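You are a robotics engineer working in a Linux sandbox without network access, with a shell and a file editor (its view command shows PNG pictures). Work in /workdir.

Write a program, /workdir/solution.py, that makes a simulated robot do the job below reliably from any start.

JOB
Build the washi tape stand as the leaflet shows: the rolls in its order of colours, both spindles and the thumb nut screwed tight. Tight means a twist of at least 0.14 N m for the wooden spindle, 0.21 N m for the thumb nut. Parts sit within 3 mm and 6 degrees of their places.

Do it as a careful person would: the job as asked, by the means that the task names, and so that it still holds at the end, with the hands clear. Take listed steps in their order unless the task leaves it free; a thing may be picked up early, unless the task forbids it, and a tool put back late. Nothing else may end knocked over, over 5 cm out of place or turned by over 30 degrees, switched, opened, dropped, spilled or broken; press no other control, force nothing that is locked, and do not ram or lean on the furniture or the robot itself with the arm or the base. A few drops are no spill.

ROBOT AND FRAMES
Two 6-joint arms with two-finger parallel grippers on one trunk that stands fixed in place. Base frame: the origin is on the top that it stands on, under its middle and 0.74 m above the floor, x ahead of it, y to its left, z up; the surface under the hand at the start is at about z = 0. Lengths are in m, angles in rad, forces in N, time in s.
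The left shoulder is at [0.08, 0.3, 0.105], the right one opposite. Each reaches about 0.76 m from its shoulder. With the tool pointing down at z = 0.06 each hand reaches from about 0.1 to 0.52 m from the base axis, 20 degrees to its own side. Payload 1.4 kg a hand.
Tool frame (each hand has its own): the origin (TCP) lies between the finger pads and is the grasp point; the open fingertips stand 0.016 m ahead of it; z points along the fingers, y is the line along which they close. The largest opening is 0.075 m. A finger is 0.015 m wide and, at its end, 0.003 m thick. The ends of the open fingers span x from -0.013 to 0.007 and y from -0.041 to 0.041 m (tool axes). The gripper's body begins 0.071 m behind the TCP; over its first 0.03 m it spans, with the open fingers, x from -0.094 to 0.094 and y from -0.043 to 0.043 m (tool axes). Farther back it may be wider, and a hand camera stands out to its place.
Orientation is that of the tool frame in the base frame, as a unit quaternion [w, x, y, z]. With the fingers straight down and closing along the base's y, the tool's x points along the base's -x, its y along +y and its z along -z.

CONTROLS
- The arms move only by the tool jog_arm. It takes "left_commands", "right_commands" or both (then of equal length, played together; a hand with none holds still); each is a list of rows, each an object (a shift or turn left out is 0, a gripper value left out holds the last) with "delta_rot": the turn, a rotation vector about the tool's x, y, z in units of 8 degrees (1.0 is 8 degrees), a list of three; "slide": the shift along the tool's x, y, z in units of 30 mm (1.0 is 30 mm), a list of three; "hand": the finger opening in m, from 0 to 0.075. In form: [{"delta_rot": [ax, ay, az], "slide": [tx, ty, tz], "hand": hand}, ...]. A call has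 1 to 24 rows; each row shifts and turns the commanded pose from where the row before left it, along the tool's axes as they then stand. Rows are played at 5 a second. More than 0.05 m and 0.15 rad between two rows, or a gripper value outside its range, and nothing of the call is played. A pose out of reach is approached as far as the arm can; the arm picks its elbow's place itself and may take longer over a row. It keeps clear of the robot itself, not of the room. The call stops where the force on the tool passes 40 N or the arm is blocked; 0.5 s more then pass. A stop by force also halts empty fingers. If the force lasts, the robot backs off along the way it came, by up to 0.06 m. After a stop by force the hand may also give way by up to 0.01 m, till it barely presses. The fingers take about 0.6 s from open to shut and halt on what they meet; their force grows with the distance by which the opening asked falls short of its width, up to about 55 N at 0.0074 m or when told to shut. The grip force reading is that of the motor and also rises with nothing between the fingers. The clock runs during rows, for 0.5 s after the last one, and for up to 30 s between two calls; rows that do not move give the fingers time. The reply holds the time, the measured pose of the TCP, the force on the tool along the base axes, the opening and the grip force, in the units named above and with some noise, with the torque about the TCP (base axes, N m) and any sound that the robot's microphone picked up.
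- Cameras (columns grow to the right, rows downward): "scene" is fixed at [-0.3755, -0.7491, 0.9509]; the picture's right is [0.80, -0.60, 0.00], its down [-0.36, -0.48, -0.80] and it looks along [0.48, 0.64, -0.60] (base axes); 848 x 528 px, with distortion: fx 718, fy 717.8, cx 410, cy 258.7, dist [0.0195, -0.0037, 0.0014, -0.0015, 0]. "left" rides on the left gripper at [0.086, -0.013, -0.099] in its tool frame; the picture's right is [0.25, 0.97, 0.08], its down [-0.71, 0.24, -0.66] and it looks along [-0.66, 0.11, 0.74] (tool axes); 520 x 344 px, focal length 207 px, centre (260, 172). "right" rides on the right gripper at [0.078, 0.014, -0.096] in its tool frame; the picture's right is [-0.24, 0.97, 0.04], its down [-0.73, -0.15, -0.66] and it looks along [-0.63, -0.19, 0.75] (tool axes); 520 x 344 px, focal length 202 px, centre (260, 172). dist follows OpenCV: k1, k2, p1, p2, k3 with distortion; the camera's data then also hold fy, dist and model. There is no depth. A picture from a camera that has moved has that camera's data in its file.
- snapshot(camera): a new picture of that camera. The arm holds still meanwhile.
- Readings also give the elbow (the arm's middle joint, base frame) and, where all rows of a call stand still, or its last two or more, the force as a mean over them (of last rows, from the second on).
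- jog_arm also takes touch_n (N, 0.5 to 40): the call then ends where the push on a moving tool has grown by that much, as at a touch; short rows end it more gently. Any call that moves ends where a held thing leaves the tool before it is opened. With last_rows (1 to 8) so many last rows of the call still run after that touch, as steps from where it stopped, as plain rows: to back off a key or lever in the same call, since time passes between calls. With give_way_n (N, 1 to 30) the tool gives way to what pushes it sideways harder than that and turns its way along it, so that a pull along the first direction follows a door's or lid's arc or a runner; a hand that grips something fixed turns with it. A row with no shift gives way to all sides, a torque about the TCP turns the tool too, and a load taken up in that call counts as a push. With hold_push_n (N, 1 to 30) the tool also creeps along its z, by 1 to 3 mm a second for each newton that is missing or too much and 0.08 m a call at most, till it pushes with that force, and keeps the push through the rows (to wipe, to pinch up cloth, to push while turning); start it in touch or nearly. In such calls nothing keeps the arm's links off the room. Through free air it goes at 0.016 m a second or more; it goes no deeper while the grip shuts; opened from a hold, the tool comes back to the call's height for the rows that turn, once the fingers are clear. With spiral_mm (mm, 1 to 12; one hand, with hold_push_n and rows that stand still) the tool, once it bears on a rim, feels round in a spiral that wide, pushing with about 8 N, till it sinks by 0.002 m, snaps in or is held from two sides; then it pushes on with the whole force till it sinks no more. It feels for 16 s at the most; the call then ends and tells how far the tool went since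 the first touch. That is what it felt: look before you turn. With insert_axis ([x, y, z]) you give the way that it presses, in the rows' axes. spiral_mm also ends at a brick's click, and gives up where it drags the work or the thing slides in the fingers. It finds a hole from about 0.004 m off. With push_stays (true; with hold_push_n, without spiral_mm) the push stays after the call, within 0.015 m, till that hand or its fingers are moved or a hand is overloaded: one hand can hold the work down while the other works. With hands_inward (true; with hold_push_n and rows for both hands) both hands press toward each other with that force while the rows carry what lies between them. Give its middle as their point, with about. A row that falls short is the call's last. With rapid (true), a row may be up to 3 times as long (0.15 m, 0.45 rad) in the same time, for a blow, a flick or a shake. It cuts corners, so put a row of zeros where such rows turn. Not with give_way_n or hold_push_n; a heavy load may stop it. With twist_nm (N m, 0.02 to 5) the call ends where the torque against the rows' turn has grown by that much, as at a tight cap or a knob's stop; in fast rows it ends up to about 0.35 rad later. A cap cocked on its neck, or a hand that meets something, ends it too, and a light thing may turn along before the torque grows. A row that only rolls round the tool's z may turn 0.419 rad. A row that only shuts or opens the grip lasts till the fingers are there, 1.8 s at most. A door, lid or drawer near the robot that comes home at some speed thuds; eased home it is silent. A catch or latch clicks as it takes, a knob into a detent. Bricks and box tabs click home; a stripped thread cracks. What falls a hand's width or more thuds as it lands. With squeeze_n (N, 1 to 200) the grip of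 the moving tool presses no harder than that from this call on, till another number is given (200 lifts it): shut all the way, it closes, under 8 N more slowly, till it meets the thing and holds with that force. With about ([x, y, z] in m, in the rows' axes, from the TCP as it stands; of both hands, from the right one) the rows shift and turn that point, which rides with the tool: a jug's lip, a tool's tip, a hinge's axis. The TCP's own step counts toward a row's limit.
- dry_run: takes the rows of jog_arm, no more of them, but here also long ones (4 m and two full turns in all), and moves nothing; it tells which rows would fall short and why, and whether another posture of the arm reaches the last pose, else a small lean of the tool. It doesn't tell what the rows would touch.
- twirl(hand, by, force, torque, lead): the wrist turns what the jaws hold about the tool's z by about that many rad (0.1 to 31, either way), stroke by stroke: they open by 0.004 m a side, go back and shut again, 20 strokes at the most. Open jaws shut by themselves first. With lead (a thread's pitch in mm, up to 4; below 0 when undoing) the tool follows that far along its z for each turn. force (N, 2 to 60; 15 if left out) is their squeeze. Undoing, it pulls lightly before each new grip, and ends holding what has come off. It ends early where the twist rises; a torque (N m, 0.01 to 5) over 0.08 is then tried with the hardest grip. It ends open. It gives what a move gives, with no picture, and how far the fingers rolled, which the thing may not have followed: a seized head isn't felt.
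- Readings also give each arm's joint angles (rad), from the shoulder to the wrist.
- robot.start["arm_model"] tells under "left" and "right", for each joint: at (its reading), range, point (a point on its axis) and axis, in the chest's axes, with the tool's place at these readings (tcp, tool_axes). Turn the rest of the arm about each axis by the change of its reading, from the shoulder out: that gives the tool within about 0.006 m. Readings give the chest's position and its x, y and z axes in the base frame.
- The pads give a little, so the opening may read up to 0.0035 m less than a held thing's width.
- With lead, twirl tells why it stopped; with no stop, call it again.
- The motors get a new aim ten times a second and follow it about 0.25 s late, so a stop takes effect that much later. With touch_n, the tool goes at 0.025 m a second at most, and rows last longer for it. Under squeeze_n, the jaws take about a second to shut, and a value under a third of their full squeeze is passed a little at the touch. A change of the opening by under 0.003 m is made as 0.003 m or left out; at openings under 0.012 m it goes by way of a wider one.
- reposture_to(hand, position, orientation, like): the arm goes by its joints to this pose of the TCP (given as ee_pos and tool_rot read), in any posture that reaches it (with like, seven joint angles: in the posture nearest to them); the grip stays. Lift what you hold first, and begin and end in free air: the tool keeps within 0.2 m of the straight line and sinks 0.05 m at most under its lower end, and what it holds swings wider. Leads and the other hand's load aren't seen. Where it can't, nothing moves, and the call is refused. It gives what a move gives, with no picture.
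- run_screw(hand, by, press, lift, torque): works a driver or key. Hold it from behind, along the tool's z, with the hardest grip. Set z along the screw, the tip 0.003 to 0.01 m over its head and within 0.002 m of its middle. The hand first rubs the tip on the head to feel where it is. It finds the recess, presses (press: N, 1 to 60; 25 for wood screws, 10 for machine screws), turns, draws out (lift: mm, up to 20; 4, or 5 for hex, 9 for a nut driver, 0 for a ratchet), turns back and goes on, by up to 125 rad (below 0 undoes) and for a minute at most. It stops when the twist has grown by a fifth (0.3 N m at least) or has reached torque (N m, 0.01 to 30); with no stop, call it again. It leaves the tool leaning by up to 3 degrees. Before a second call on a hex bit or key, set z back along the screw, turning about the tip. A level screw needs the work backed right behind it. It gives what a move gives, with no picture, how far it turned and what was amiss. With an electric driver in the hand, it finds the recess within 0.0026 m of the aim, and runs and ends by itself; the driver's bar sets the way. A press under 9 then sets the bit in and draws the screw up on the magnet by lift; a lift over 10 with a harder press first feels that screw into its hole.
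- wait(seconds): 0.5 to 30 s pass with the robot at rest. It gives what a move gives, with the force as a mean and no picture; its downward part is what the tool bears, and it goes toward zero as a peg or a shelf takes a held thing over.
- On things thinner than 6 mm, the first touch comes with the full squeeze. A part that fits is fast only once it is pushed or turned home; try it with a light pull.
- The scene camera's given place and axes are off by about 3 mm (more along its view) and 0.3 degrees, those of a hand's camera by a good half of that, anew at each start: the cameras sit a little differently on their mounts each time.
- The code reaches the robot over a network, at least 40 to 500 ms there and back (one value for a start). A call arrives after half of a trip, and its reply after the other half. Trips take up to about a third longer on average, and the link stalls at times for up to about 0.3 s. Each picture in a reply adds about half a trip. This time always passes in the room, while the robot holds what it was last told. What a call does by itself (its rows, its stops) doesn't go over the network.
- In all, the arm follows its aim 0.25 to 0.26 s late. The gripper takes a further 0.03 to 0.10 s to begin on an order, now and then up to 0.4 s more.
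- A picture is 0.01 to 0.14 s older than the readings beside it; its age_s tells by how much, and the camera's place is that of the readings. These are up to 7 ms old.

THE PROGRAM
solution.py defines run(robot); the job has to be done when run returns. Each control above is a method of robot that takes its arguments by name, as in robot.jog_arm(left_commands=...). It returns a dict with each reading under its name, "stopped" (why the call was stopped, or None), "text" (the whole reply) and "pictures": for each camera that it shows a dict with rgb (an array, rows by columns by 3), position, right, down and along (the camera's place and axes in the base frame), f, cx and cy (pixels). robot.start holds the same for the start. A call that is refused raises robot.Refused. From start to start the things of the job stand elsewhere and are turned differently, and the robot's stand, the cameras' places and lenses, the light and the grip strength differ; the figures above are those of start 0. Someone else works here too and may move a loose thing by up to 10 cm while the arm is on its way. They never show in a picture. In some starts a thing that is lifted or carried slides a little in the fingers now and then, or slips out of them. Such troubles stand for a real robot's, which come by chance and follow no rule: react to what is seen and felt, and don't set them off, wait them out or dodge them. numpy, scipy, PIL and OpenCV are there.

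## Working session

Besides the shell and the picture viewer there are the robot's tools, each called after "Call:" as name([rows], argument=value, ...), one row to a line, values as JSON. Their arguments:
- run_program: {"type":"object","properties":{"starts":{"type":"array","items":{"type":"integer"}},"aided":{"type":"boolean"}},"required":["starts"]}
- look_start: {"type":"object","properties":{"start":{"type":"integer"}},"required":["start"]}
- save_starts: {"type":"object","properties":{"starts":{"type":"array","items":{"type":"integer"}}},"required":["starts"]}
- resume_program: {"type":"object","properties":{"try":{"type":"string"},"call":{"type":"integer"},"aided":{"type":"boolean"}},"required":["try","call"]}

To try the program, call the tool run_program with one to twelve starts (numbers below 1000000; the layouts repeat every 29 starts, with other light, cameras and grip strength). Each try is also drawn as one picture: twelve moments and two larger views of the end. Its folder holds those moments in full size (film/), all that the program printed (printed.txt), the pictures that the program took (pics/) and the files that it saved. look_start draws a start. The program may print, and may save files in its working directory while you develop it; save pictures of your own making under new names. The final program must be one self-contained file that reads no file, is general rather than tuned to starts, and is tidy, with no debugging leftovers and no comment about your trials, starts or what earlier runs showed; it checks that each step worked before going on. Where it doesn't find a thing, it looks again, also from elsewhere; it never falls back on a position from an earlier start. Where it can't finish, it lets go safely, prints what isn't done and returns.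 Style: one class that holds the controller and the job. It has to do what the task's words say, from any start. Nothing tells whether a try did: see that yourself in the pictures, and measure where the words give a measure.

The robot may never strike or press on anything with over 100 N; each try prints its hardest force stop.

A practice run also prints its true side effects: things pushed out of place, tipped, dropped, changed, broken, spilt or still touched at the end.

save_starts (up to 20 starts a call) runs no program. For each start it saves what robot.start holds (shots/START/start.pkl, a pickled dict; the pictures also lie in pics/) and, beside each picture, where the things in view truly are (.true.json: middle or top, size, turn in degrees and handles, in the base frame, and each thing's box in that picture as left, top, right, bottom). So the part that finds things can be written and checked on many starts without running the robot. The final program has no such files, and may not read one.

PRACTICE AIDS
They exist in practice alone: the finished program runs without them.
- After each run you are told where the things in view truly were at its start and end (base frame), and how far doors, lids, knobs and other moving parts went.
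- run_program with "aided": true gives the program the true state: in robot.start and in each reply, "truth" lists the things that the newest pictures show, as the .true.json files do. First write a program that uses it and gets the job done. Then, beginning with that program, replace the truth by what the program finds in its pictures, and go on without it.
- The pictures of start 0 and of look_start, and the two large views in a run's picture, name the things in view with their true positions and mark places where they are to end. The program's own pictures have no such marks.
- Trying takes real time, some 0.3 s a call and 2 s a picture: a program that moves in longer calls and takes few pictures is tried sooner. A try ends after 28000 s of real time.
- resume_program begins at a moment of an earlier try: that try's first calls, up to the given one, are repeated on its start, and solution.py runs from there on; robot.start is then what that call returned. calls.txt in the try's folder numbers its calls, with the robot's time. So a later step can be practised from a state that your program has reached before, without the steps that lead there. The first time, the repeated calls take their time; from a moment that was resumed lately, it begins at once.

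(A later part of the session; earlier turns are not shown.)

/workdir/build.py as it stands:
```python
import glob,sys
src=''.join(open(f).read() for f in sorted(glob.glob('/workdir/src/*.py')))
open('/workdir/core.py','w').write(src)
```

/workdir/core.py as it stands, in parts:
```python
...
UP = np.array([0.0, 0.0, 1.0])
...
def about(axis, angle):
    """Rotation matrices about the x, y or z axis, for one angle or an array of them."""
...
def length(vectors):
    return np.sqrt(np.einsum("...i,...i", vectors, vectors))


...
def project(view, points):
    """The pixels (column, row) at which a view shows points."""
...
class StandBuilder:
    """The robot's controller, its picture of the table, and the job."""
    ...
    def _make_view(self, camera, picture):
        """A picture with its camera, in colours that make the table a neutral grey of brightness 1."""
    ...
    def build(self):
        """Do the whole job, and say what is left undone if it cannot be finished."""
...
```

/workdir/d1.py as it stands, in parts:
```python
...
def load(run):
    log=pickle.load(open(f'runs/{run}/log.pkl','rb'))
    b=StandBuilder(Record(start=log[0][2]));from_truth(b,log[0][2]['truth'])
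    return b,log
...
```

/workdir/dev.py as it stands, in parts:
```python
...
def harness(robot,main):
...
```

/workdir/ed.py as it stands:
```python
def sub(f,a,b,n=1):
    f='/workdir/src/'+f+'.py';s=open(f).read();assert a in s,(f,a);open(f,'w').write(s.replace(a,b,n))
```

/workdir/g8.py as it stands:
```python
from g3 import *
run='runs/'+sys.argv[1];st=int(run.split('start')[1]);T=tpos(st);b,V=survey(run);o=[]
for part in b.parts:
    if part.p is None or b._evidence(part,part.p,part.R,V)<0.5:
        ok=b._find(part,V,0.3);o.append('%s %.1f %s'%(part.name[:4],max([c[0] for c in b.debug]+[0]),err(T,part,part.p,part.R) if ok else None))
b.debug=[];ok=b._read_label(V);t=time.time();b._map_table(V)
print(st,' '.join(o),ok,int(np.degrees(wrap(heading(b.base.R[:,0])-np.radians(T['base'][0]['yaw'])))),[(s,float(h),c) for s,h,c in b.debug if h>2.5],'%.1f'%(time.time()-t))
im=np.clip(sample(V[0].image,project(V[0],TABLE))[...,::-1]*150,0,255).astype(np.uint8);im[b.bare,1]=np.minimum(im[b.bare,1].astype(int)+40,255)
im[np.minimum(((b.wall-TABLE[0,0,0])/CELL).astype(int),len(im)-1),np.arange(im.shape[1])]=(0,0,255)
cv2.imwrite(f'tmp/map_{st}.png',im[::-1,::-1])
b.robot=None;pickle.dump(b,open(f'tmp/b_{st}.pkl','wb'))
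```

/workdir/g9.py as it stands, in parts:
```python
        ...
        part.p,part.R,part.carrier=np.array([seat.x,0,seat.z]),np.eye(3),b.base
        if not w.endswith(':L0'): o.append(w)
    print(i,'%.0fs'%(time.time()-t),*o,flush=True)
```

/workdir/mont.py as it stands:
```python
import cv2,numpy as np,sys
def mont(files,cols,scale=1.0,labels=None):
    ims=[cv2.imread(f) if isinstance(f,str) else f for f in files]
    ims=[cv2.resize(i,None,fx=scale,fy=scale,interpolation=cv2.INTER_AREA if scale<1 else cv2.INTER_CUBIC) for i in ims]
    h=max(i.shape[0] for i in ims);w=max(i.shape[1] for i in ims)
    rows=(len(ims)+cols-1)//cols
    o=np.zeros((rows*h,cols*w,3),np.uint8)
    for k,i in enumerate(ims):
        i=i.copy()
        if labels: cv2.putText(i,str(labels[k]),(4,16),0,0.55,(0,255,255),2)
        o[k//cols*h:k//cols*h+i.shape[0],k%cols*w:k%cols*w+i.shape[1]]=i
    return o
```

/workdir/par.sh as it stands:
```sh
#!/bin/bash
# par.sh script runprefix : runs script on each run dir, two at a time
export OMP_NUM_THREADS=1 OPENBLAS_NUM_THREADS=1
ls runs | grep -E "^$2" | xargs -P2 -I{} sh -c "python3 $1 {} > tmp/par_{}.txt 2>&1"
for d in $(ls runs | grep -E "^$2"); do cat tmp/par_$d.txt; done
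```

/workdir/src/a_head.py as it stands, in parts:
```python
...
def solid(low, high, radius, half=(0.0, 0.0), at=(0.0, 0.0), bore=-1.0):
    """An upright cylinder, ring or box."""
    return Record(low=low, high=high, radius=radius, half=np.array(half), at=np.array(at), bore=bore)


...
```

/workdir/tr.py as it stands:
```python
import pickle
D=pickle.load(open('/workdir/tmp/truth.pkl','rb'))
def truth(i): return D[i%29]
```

```bash
cd /workdir && export OMP_NUM_THREADS=1 OPENBLAS_NUM_THREADS=1 && cat > g10.py <<'E'
from core import *
import pickle
from mont import mont
ims=[]
for i,c in ((0,0),(4,0),(8,0),(26,0),(104,0),(0,1),(4,1),(8,1),(26,1),(104,1)):
    s=pickle.load(open(f'shots/{i}/start.pkl','rb')) if i<100 else pickle.load(open(f'runs/016_start{i}/log.pkl','rb'))[0][2]
    b=StandBuilder(Record(start=s));v=b._make_view('scene',s['pictures']['scene']);at=np.array([0.06,0.3,0]) if c else np.zeros(3)
    u=project(v,at+0.08*UP);k=300/(0.26*v.focal[0]/length(v.p-at));M=np.array([[k,0,150-u[0]*k],[0,k,150-u[1]*k]])
    im=cv2.warpAffine(np.clip(v.image[...,::-1]**.6*170,0,255).astype(np.uint8),M,(300,300))
    for r,z in (((.052,0),(.052,.035),(.04,.09),(.025,.2)),((.038,.02),(.038,.13)))[c]:
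        for q in project(v,at+r*about('z',np.linspace(0,6.28,40))[...,0]+(z-.005)*UP): cv2.circle(im,tuple((q@M[:,:2].T+M[:,2]).astype(int)),1,(0,255,0))
    ims.append(im)
cv2.imwrite('tmp/m1.jpg',mont(ims,5))
from tr import truth
for i in (5,9,22): print([(t['centre'],t['yaw']) for t in truth(i) if 'spindle' in t['name']])
E
python3 g10.py
```

```text
[([0.174, 0.122, 0.005], 178.0), ([0.097, 0.044, 0.005], 164.0)]
[([0.157, 0.397, 0.006], -36.0), ([0.089, 0.089, 0.006], -82.0)]
[([0.255, 0.068, 0.005], 47.0), ([0.485, -0.069, 0.005], 1.0)]
```

View /workdir/tmp/m1.jpg

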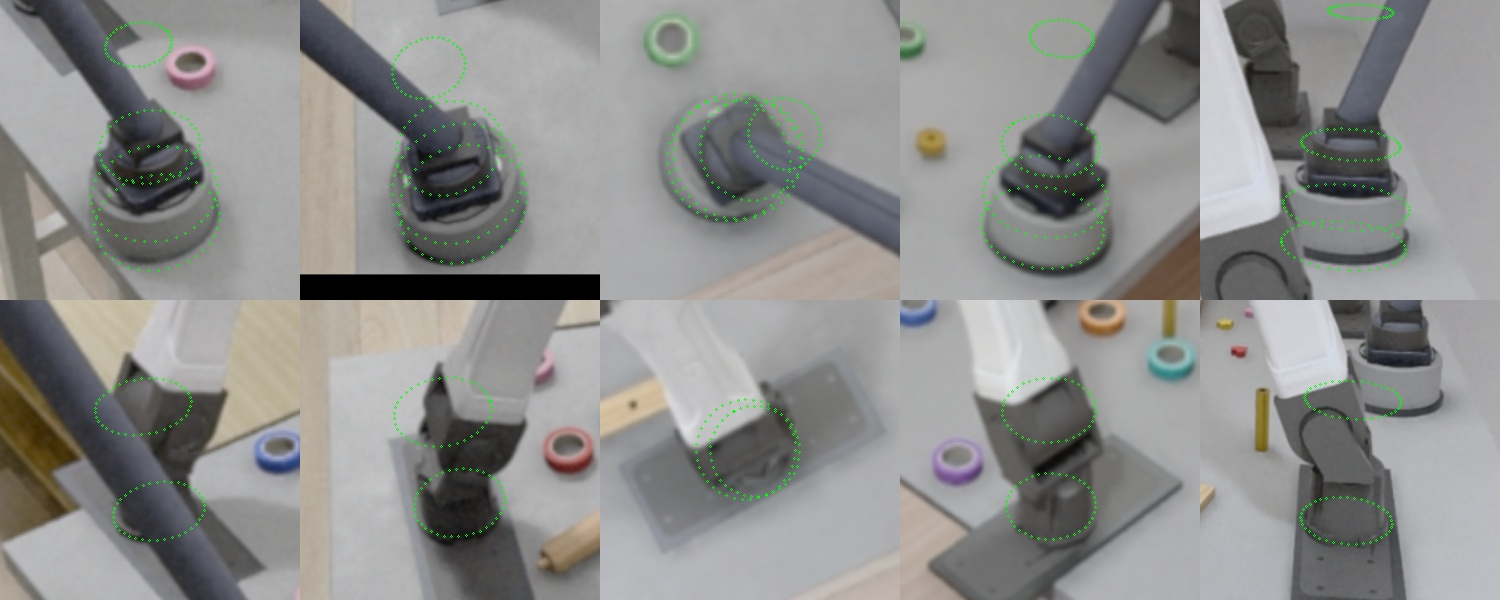

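```bash
cd /workdir && export OMP_NUM_THREADS=1 OPENBLAS_NUM_THREADS=1 && python3 - <<'E'
from ed import sub
sub('b_ctrl',"""        self.fixtures = [solid(0, 0.6, 0.056)] + [body for arm in self.arms.values() for body in (
            solid(0, 0.13, 0.038, at=arm.origin[:2]), solid(0, 0.022, 0, (0.036, 0.1), arm.origin[:2]))]
""","""        self.fixtures = [solid(0, 0.07, 0.055), solid(0, 0.115, 0.038), solid(0, 0.2, 0.037, at=(-0.02, 0)),
                         solid(0, 0.6, 0.05, at=(-0.07, 0))]
        for arm in self.arms.values():
            self.fixtures += [solid(0, 0.13, 0.04, at=arm.origin[:2]), solid(0, 0.012, 0, (0.04, 0.108), arm.origin[:2])]
""")
sub('c_see',"lines = [(0 * UP, 0.6 * UP)]","lines = [(0.05 * UP, np.array([-0.2, 0, 0.6]))]")
sub('h_mount',"0.3 * reach.cost + 24 / np.maximum(steps, 1), np.inf)","0.3 * reach.cost + 24 / np.maximum(steps, 1) + 12 * (1 + reach.R[..., 2, 2]), np.inf)")
sub('b_ctrl',"        self.scene_slot","        self.busy = self.left\n        self.scene_slot")
E
python3 build.py; sed -i 's/^from g3 import \*/from g3 import *\nStandBuilder.say=lambda *a:None/' g8.py; sed -i 's/,\[(s,float(h),c) for s,h,c in b.debug if h>2.5\]//' g8.py; ./par.sh g8.py 016 >/dev/null; sed -i "s/if not w.endswith(':L0')/if not w.endswith((':L0',':L7',':L14'))/" g9.py; (python3 g9.py 'range(15)' > tmp/a.txt 2>&1 & python3 g9.py 'range(15,29)' > tmp/b.txt 2>&1; wait); cat tmp/a.txt tmp/b.txt
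```

```text
0 9s spi:L115R60L0s119 spi:R52L7s165 yel:R28 pur:R14 thu:L7s224
1 9s spi:R45L7s180 spi:L90R45L0s105 ora:R14 thu:L0s239
2 7s spi:L45L7s149 spi:R45L0s135 red:R14 ora:R7 yel:R7 gre:R7 kee:R14 thu:L7s224
3 6s spi:R60L21s165 spi:L60L7s194 tea:R14 pin:R14 thu:L0s239
4 6s spi:R45L0s135 spi:L45L0s165 thu:L0s224
5 8s spi:L45L0s165 spi:R100R45L7s180 ora:L21 pin:R21 thu:L0s239
6 9s spi:R90R45L0s105 spi:R60L14s180 thu:L0s239
7 8s spi:L60L0s149 spi:R90L45L0s180 red:L21 pin:L28 thu:L0s239
8 8s spi:L90R52L0s149 spi:L90L45L7s149 thu:L7s239
9 8s spi:L60L0s105 spi:R90R45L7s180 gre:L21 thu:L0s239
10 5s spi:L60L0s105 spi:L60L0s180 ora:R21 gre:R21 thu:L0s239
11 8s spi:L100R45L7s165 spi:R90R45L0s135 blu: gre:L21 thu:L0s224
12 7s spi:L60L0s165 spi:L90R45L7s135 ora:L21 thu:L0s224
13 10s spi:L100R45L0s180 spi:L90L45L21s165 tea:R7 ora:R14 pin:R7 thu:L0s224
14 8s spi:L90R45L21s149 spi:L60L0s180 tea:R14L7 pur:L21 thu:L7s239
15 7s spi:R45L0s180 spi:L52L0s119 tea:XXX blu:L21 thu:L0s239
16 8s spi:L45L0s119 spi:L60L7s165 red:R21 tea:R14 pin:R7 thu:R0L7s239
17 6s spi:L60L0s135 spi:L52L7s165 thu:L0s239
18 9s spi:L52L0s165 spi:L115R45L14s180 ora:L21 thu:R0L14s194
19 7s spi:R100R52L0s119 spi:L52L0s180 pin:L21 thu:L0s224
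20 8s spi:L60L0s180 spi:L90R60R0s119 pur:R7 pin:R7 thu:L0s239
21 8s spi:R60R0s119 spi:L90R52L0s180 tea:R14 pur:R7 pin:R7 thu:R7s224
22 10s spi:L45L28s74 spi:R115L45L21s165 bra:L21 red:L21 tea:R35 ora:L21 yel:L21 gre:L21 kee:L7L21 thu:L28s90
23 8s spi:L90R45L0s194 spi:L52R0s119 yel:R14 pin:R7 thu:L0s224
24 8s spi:L90R45L0s149 spi:L45L7s165 pin:L21 thu:L0s239
25 7s spi:L90L45L21s180 spi:L52L0s210 red:R21 tea:R21 thu:L0s224
26 6s spi:L60L0s165 spi:R52L7s180 thu:L0s239
27 7s spi:L100R45L0s149 spi:L115R45L0s165 thu:
28 5s spi:L45R0s135 spi:L52L0s180 pur:R7 gre:L21 thu:
```

```bash
cd /workdir && cat > solution.py <<'E'
import sys,glob; sys.path.insert(0,'/workdir')
from dev import *
def main(r): StandBuilder(r).build()
def run(robot): harness(robot,main)
E
cp solution.py full.py
```

```text
(no output)
```

Call:
run_program(starts=[104,106,111], aided=true)

```text
start 104: the program ran to its end; ended at 1425 s after 923 calls; force stops 0; side effects: none; picture: runs/017_start104/film.png
truly, at the start (base frame, m): iron stand base middle [0.31, 0.231, 0.044], turned -78.0 degrees; brass tube middle [0.141, 0.147, 0.026], turned -77.0 degrees; red dotty washi roll middle [0.305, 0.097, 0.001], turned -132.0 degrees; orange dotty washi roll middle [0.267, 0.017, 0.001], turned 122.0 degrees; yellow dotty washi roll middle [0.346, 0.021, 0.001], turned 42.0 degrees; green dotty washi roll middle [0.294, 0.389, 0.001], turned 121.0 degrees; teal dotty washi roll middle [0.137, 0.453, 0.001], turned -175.0 degrees; blue dotty washi roll middle [0.302, 0.473, 0.001], turned -174.0 degrees; purple dotty washi roll middle [0.416, 0.458, 0.001], turned -65.0 degrees; pink dotty washi roll middle [0.411, -0.039, 0.001], turned -41.0 degrees; keeper bar middle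 [0.209, 0.305, -0.002], turned 73.0 degrees; wooden spindle middle [0.404, 0.341, 0.007], turned 176.0 degrees; wooden spindle middle [0.404, 0.276, 0.007], turned -176.0 degrees; thumb nut middle [0.418, 0.155, 0.0], turned -149.0 degrees; starry backing board middle [0.425, -0.298, 0.009], turned -91.0 degrees; plaque back middle [0.3, -0.302, 0.021], turned -88.0 degrees
truly, at the end (base frame, m): iron stand base middle [0.287, 0.228, 0.044], turned -113.0 degrees; brass tube middle [0.295, 0.224, 0.044], turned -74.0 degrees; red dotty washi roll middle [0.304, 0.272, 0.019], turned -53.0 degrees; orange dotty washi roll middle [0.306, 0.272, 0.034], turned 147.0 degrees; yellow dotty washi roll middle [0.305, 0.271, 0.049], turned 116.0 degrees; green dotty washi roll middle [0.305, 0.271, 0.064], turned 110.0 degrees; teal dotty washi roll middle [0.267, 0.184, 0.019], turned 110.0 degrees; blue dotty washi roll middle [0.267, 0.184, 0.034], turned 107.0 degrees; purple dotty washi roll middle [0.268, 0.185, 0.049], turned 168.0 degrees; pink dotty washi roll middle [0.268, 0.185, 0.064], turned -49.0 degrees; keeper bar middle [0.286, 0.227, 0.081], turned 66.0 degrees; wooden spindle middle [0.306, 0.272, 0.048], turned -158.0 degrees; wooden spindle middle [0.268, 0.184, 0.048], turned 113.0 degrees; thumb nut middle [0.287, 0.228, 0.093], turned -16.0 degrees; thick spacer frame middle [0.239, -0.51, 0.012], turned -88.0 degrees; clear pane middle [0.329, -0.506, 0.009], turned -88.0 degrees

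start 106: the program ran to its end; ended at 411 s after 254 calls; force stops 0; side effects: none; picture: runs/017_start106/film.png
truly, at the start (base frame, m): iron stand base middle [0.306, 0.095, 0.048], turned -93.0 degrees; brass tube middle [0.154, 0.041, 0.029], turned -103.0 degrees; red dotty washi roll middle [0.349, -0.077, 0.004], turned 13.0 degrees; orange dotty washi roll middle [0.127, 0.228, 0.004], turned 66.0 degrees; yellow dotty washi roll middle [0.211, -0.153, 0.004], turned -103.0 degrees; green dotty washi roll middle [0.266, -0.084, 0.004], turned 180.0 degrees; teal dotty washi roll middle [0.204, 0.255, 0.004], turned 65.0 degrees; blue dotty washi roll middle [0.214, 0.178, 0.004], turned -10.0 degrees; purple dotty washi roll middle [0.206, 0.098, 0.004], turned -100.0 degrees; pink dotty washi roll middle [0.412, 0.179, 0.004], turned -21.0 degrees; keeper bar middle [0.334, 0.309, 0.002], turned -34.0 degrees; wooden spindle middle [0.445, -0.183, 0.011], turned 43.0 degrees; wooden spindle middle [0.398, 0.123, 0.011], turned 168.0 degrees; thumb nut middle [0.156, -0.059, 0.004], turned -114.0 degrees; brass press cap middle [0.367, -0.297, 0.003], turned 124.0 degrees; starry backing board middle [0.386, -0.433, 0.012], turned -92.0 degrees
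truly, at the end (base frame, m): iron stand base middle [0.306, 0.095, 0.048], turned -93.0 degrees; brass tube middle [0.154, 0.041, 0.029], turned -103.0 degrees; red dotty washi roll middle [0.349, -0.077, 0.004], turned 13.0 degrees; orange dotty washi roll middle [0.127, 0.228, 0.004], turned 66.0 degrees; yellow dotty washi roll middle [0.211, -0.152, 0.004], turned -103.0 degrees; green dotty washi roll middle [0.266, -0.084, 0.004], turned 180.0 degrees; teal dotty washi roll middle [0.204, 0.255, 0.004], turned 65.0 degrees; blue dotty washi roll middle [0.214, 0.178, 0.004], turned -10.0 degrees; purple dotty washi roll middle [0.206, 0.098, 0.004], turned -100.0 degrees; pink dotty washi roll middle [0.412, 0.179, 0.004], turned -21.0 degrees; keeper bar middle [0.334, 0.309, 0.002], turned -34.0 degrees; wooden spindle middle [0.199, -0.187, 0.011], turned 58.0 degrees; wooden spindle middle [0.398, 0.123, 0.011], turned 168.0 degrees; thumb nut middle [0.156, -0.059, 0.004], turned -114.0 degrees; plaque back middle [0.276, -0.43, 0.025], turned -92.0 degrees; thick spacer frame middle [0.2, -0.633, 0.016], turned -92.0 degrees

start 111: the program ran to its end; ended at 1016 s after 691 calls; force stops 0; side effects: none; picture: runs/017_start111/film.png
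truly, at the start (base frame, m): iron stand base middle [0.314, 0.346, 0.046], turned -68.0 degrees; brass tube middle [0.229, 0.274, 0.027], turned -112.0 degrees; red dotty washi roll middle [0.283, 0.605, 0.003], turned 143.0 degrees; orange dotty washi roll middle [0.196, 0.449, 0.003], turned 178.0 degrees; yellow dotty washi roll middle [0.248, 0.128, 0.003], turned 169.0 degrees; green dotty washi roll middle [0.452, 0.119, 0.003], turned -118.0 degrees; teal dotty washi roll middle [0.034, 0.485, 0.003], turned 8.0 degrees; blue dotty washi roll middle [0.349, 0.223, 0.003], turned -65.0 degrees; purple dotty washi roll middle [0.349, 0.478, 0.003], turned 170.0 degrees; pink dotty washi roll middle [0.431, 0.557, 0.003], turned -69.0 degrees; keeper bar middle [0.076, 0.592, 0.0], turned -179.0 degrees; wooden spindle middle [0.337, 0.586, 0.009], turned 81.0 degrees; wooden spindle middle [0.456, 0.267, 0.009], turned -135.0 degrees; thumb nut middle [0.126, 0.245, 0.002], turned -80.0 degrees; clear pane middle [0.366, -0.351, 0.011], turned -85.0 degrees; teal front frame middle [0.456, -0.344, 0.011], turned -85.0 degrees
truly, at the end (base frame, m): iron stand base middle [0.314, 0.346, 0.046], turned -69.0 degrees; brass tube middle [0.315, 0.346, 0.045], turned -112.0 degrees; red dotty washi roll middle [0.298, 0.391, 0.021], turned 116.0 degrees; orange dotty washi roll middle [0.297, 0.391, 0.036], turned -179.0 degrees; yellow dotty washi roll middle [0.297, 0.39, 0.051], turned -100.0 degrees; green dotty washi roll middle [0.297, 0.391, 0.066], turned -41.0 degrees; teal dotty washi roll middle [0.331, 0.302, 0.021], turned -141.0 degrees; blue dotty washi roll middle [0.332, 0.301, 0.036], turned -34.0 degrees; purple dotty washi roll middle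 [0.331, 0.301, 0.051], turned 143.0 degrees; pink dotty washi roll middle [0.331, 0.301, 0.066], turned -111.0 degrees; keeper bar middle [0.315, 0.346, 0.083], turned 110.0 degrees; wooden spindle middle [0.331, 0.301, 0.05], turned -109.0 degrees; wooden spindle middle [0.298, 0.391, 0.05], turned 19.0 degrees; thumb nut middle [0.314, 0.346, 0.095], turned -18.0 degrees; thick spacer frame middle [0.277, -0.359, 0.014], turned -85.0 degrees; clear pane middle [0.366, -0.351, 0.011], turned -85.0 degrees
```

```bash
cd /workdir && ls && wc -l src/*.py && cat o.sh && ls runs | tail -5
```

```text
__pycache__
build.py
c1.py
c2.py
c3.py
c4.py
c5.py
core.py
d1.py
d2.py
d3.py
d4.py
dev.py
ed.py
f1.py
f2.py
full.py
g1.py
g10.py
g2.py
g3.py
g4.py
g5.py
g6.py
g7.py
g8.py
g9.py
lib0.py
mktruth.py
mont.py
o.sh
par.sh
pics
plot.py
runs
sh.py
shots
solution.py
src
start0
tmp
tr.py
v1.py
v2.py
v3.py
v4.py
v5.py
v6.py
vis0.py
  298 src/a_head.py
  279 src/b_ctrl.py
  222 src/c_see.py
  127 src/d_find.py
  159 src/e_move.py
  112 src/f_survey.py
  103 src/g_carry.py
  212 src/h_mount.py
 1512 total
#!/bin/bash
# compact print of out.txt
for d in runs/$1*; do echo "== $d"; sed -E 's/ +/ /g; s/\[ /[/g; s/ \]/]/g; s/np\.[a-z0-9]+//g; s/ roll//g' $d/out.txt | grep -E "${2:-.}" | tail -n ${3:-200} | cut -c1-${4:-200}; done
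016_start110
016_start111
017_start104
017_start106
017_start111
```

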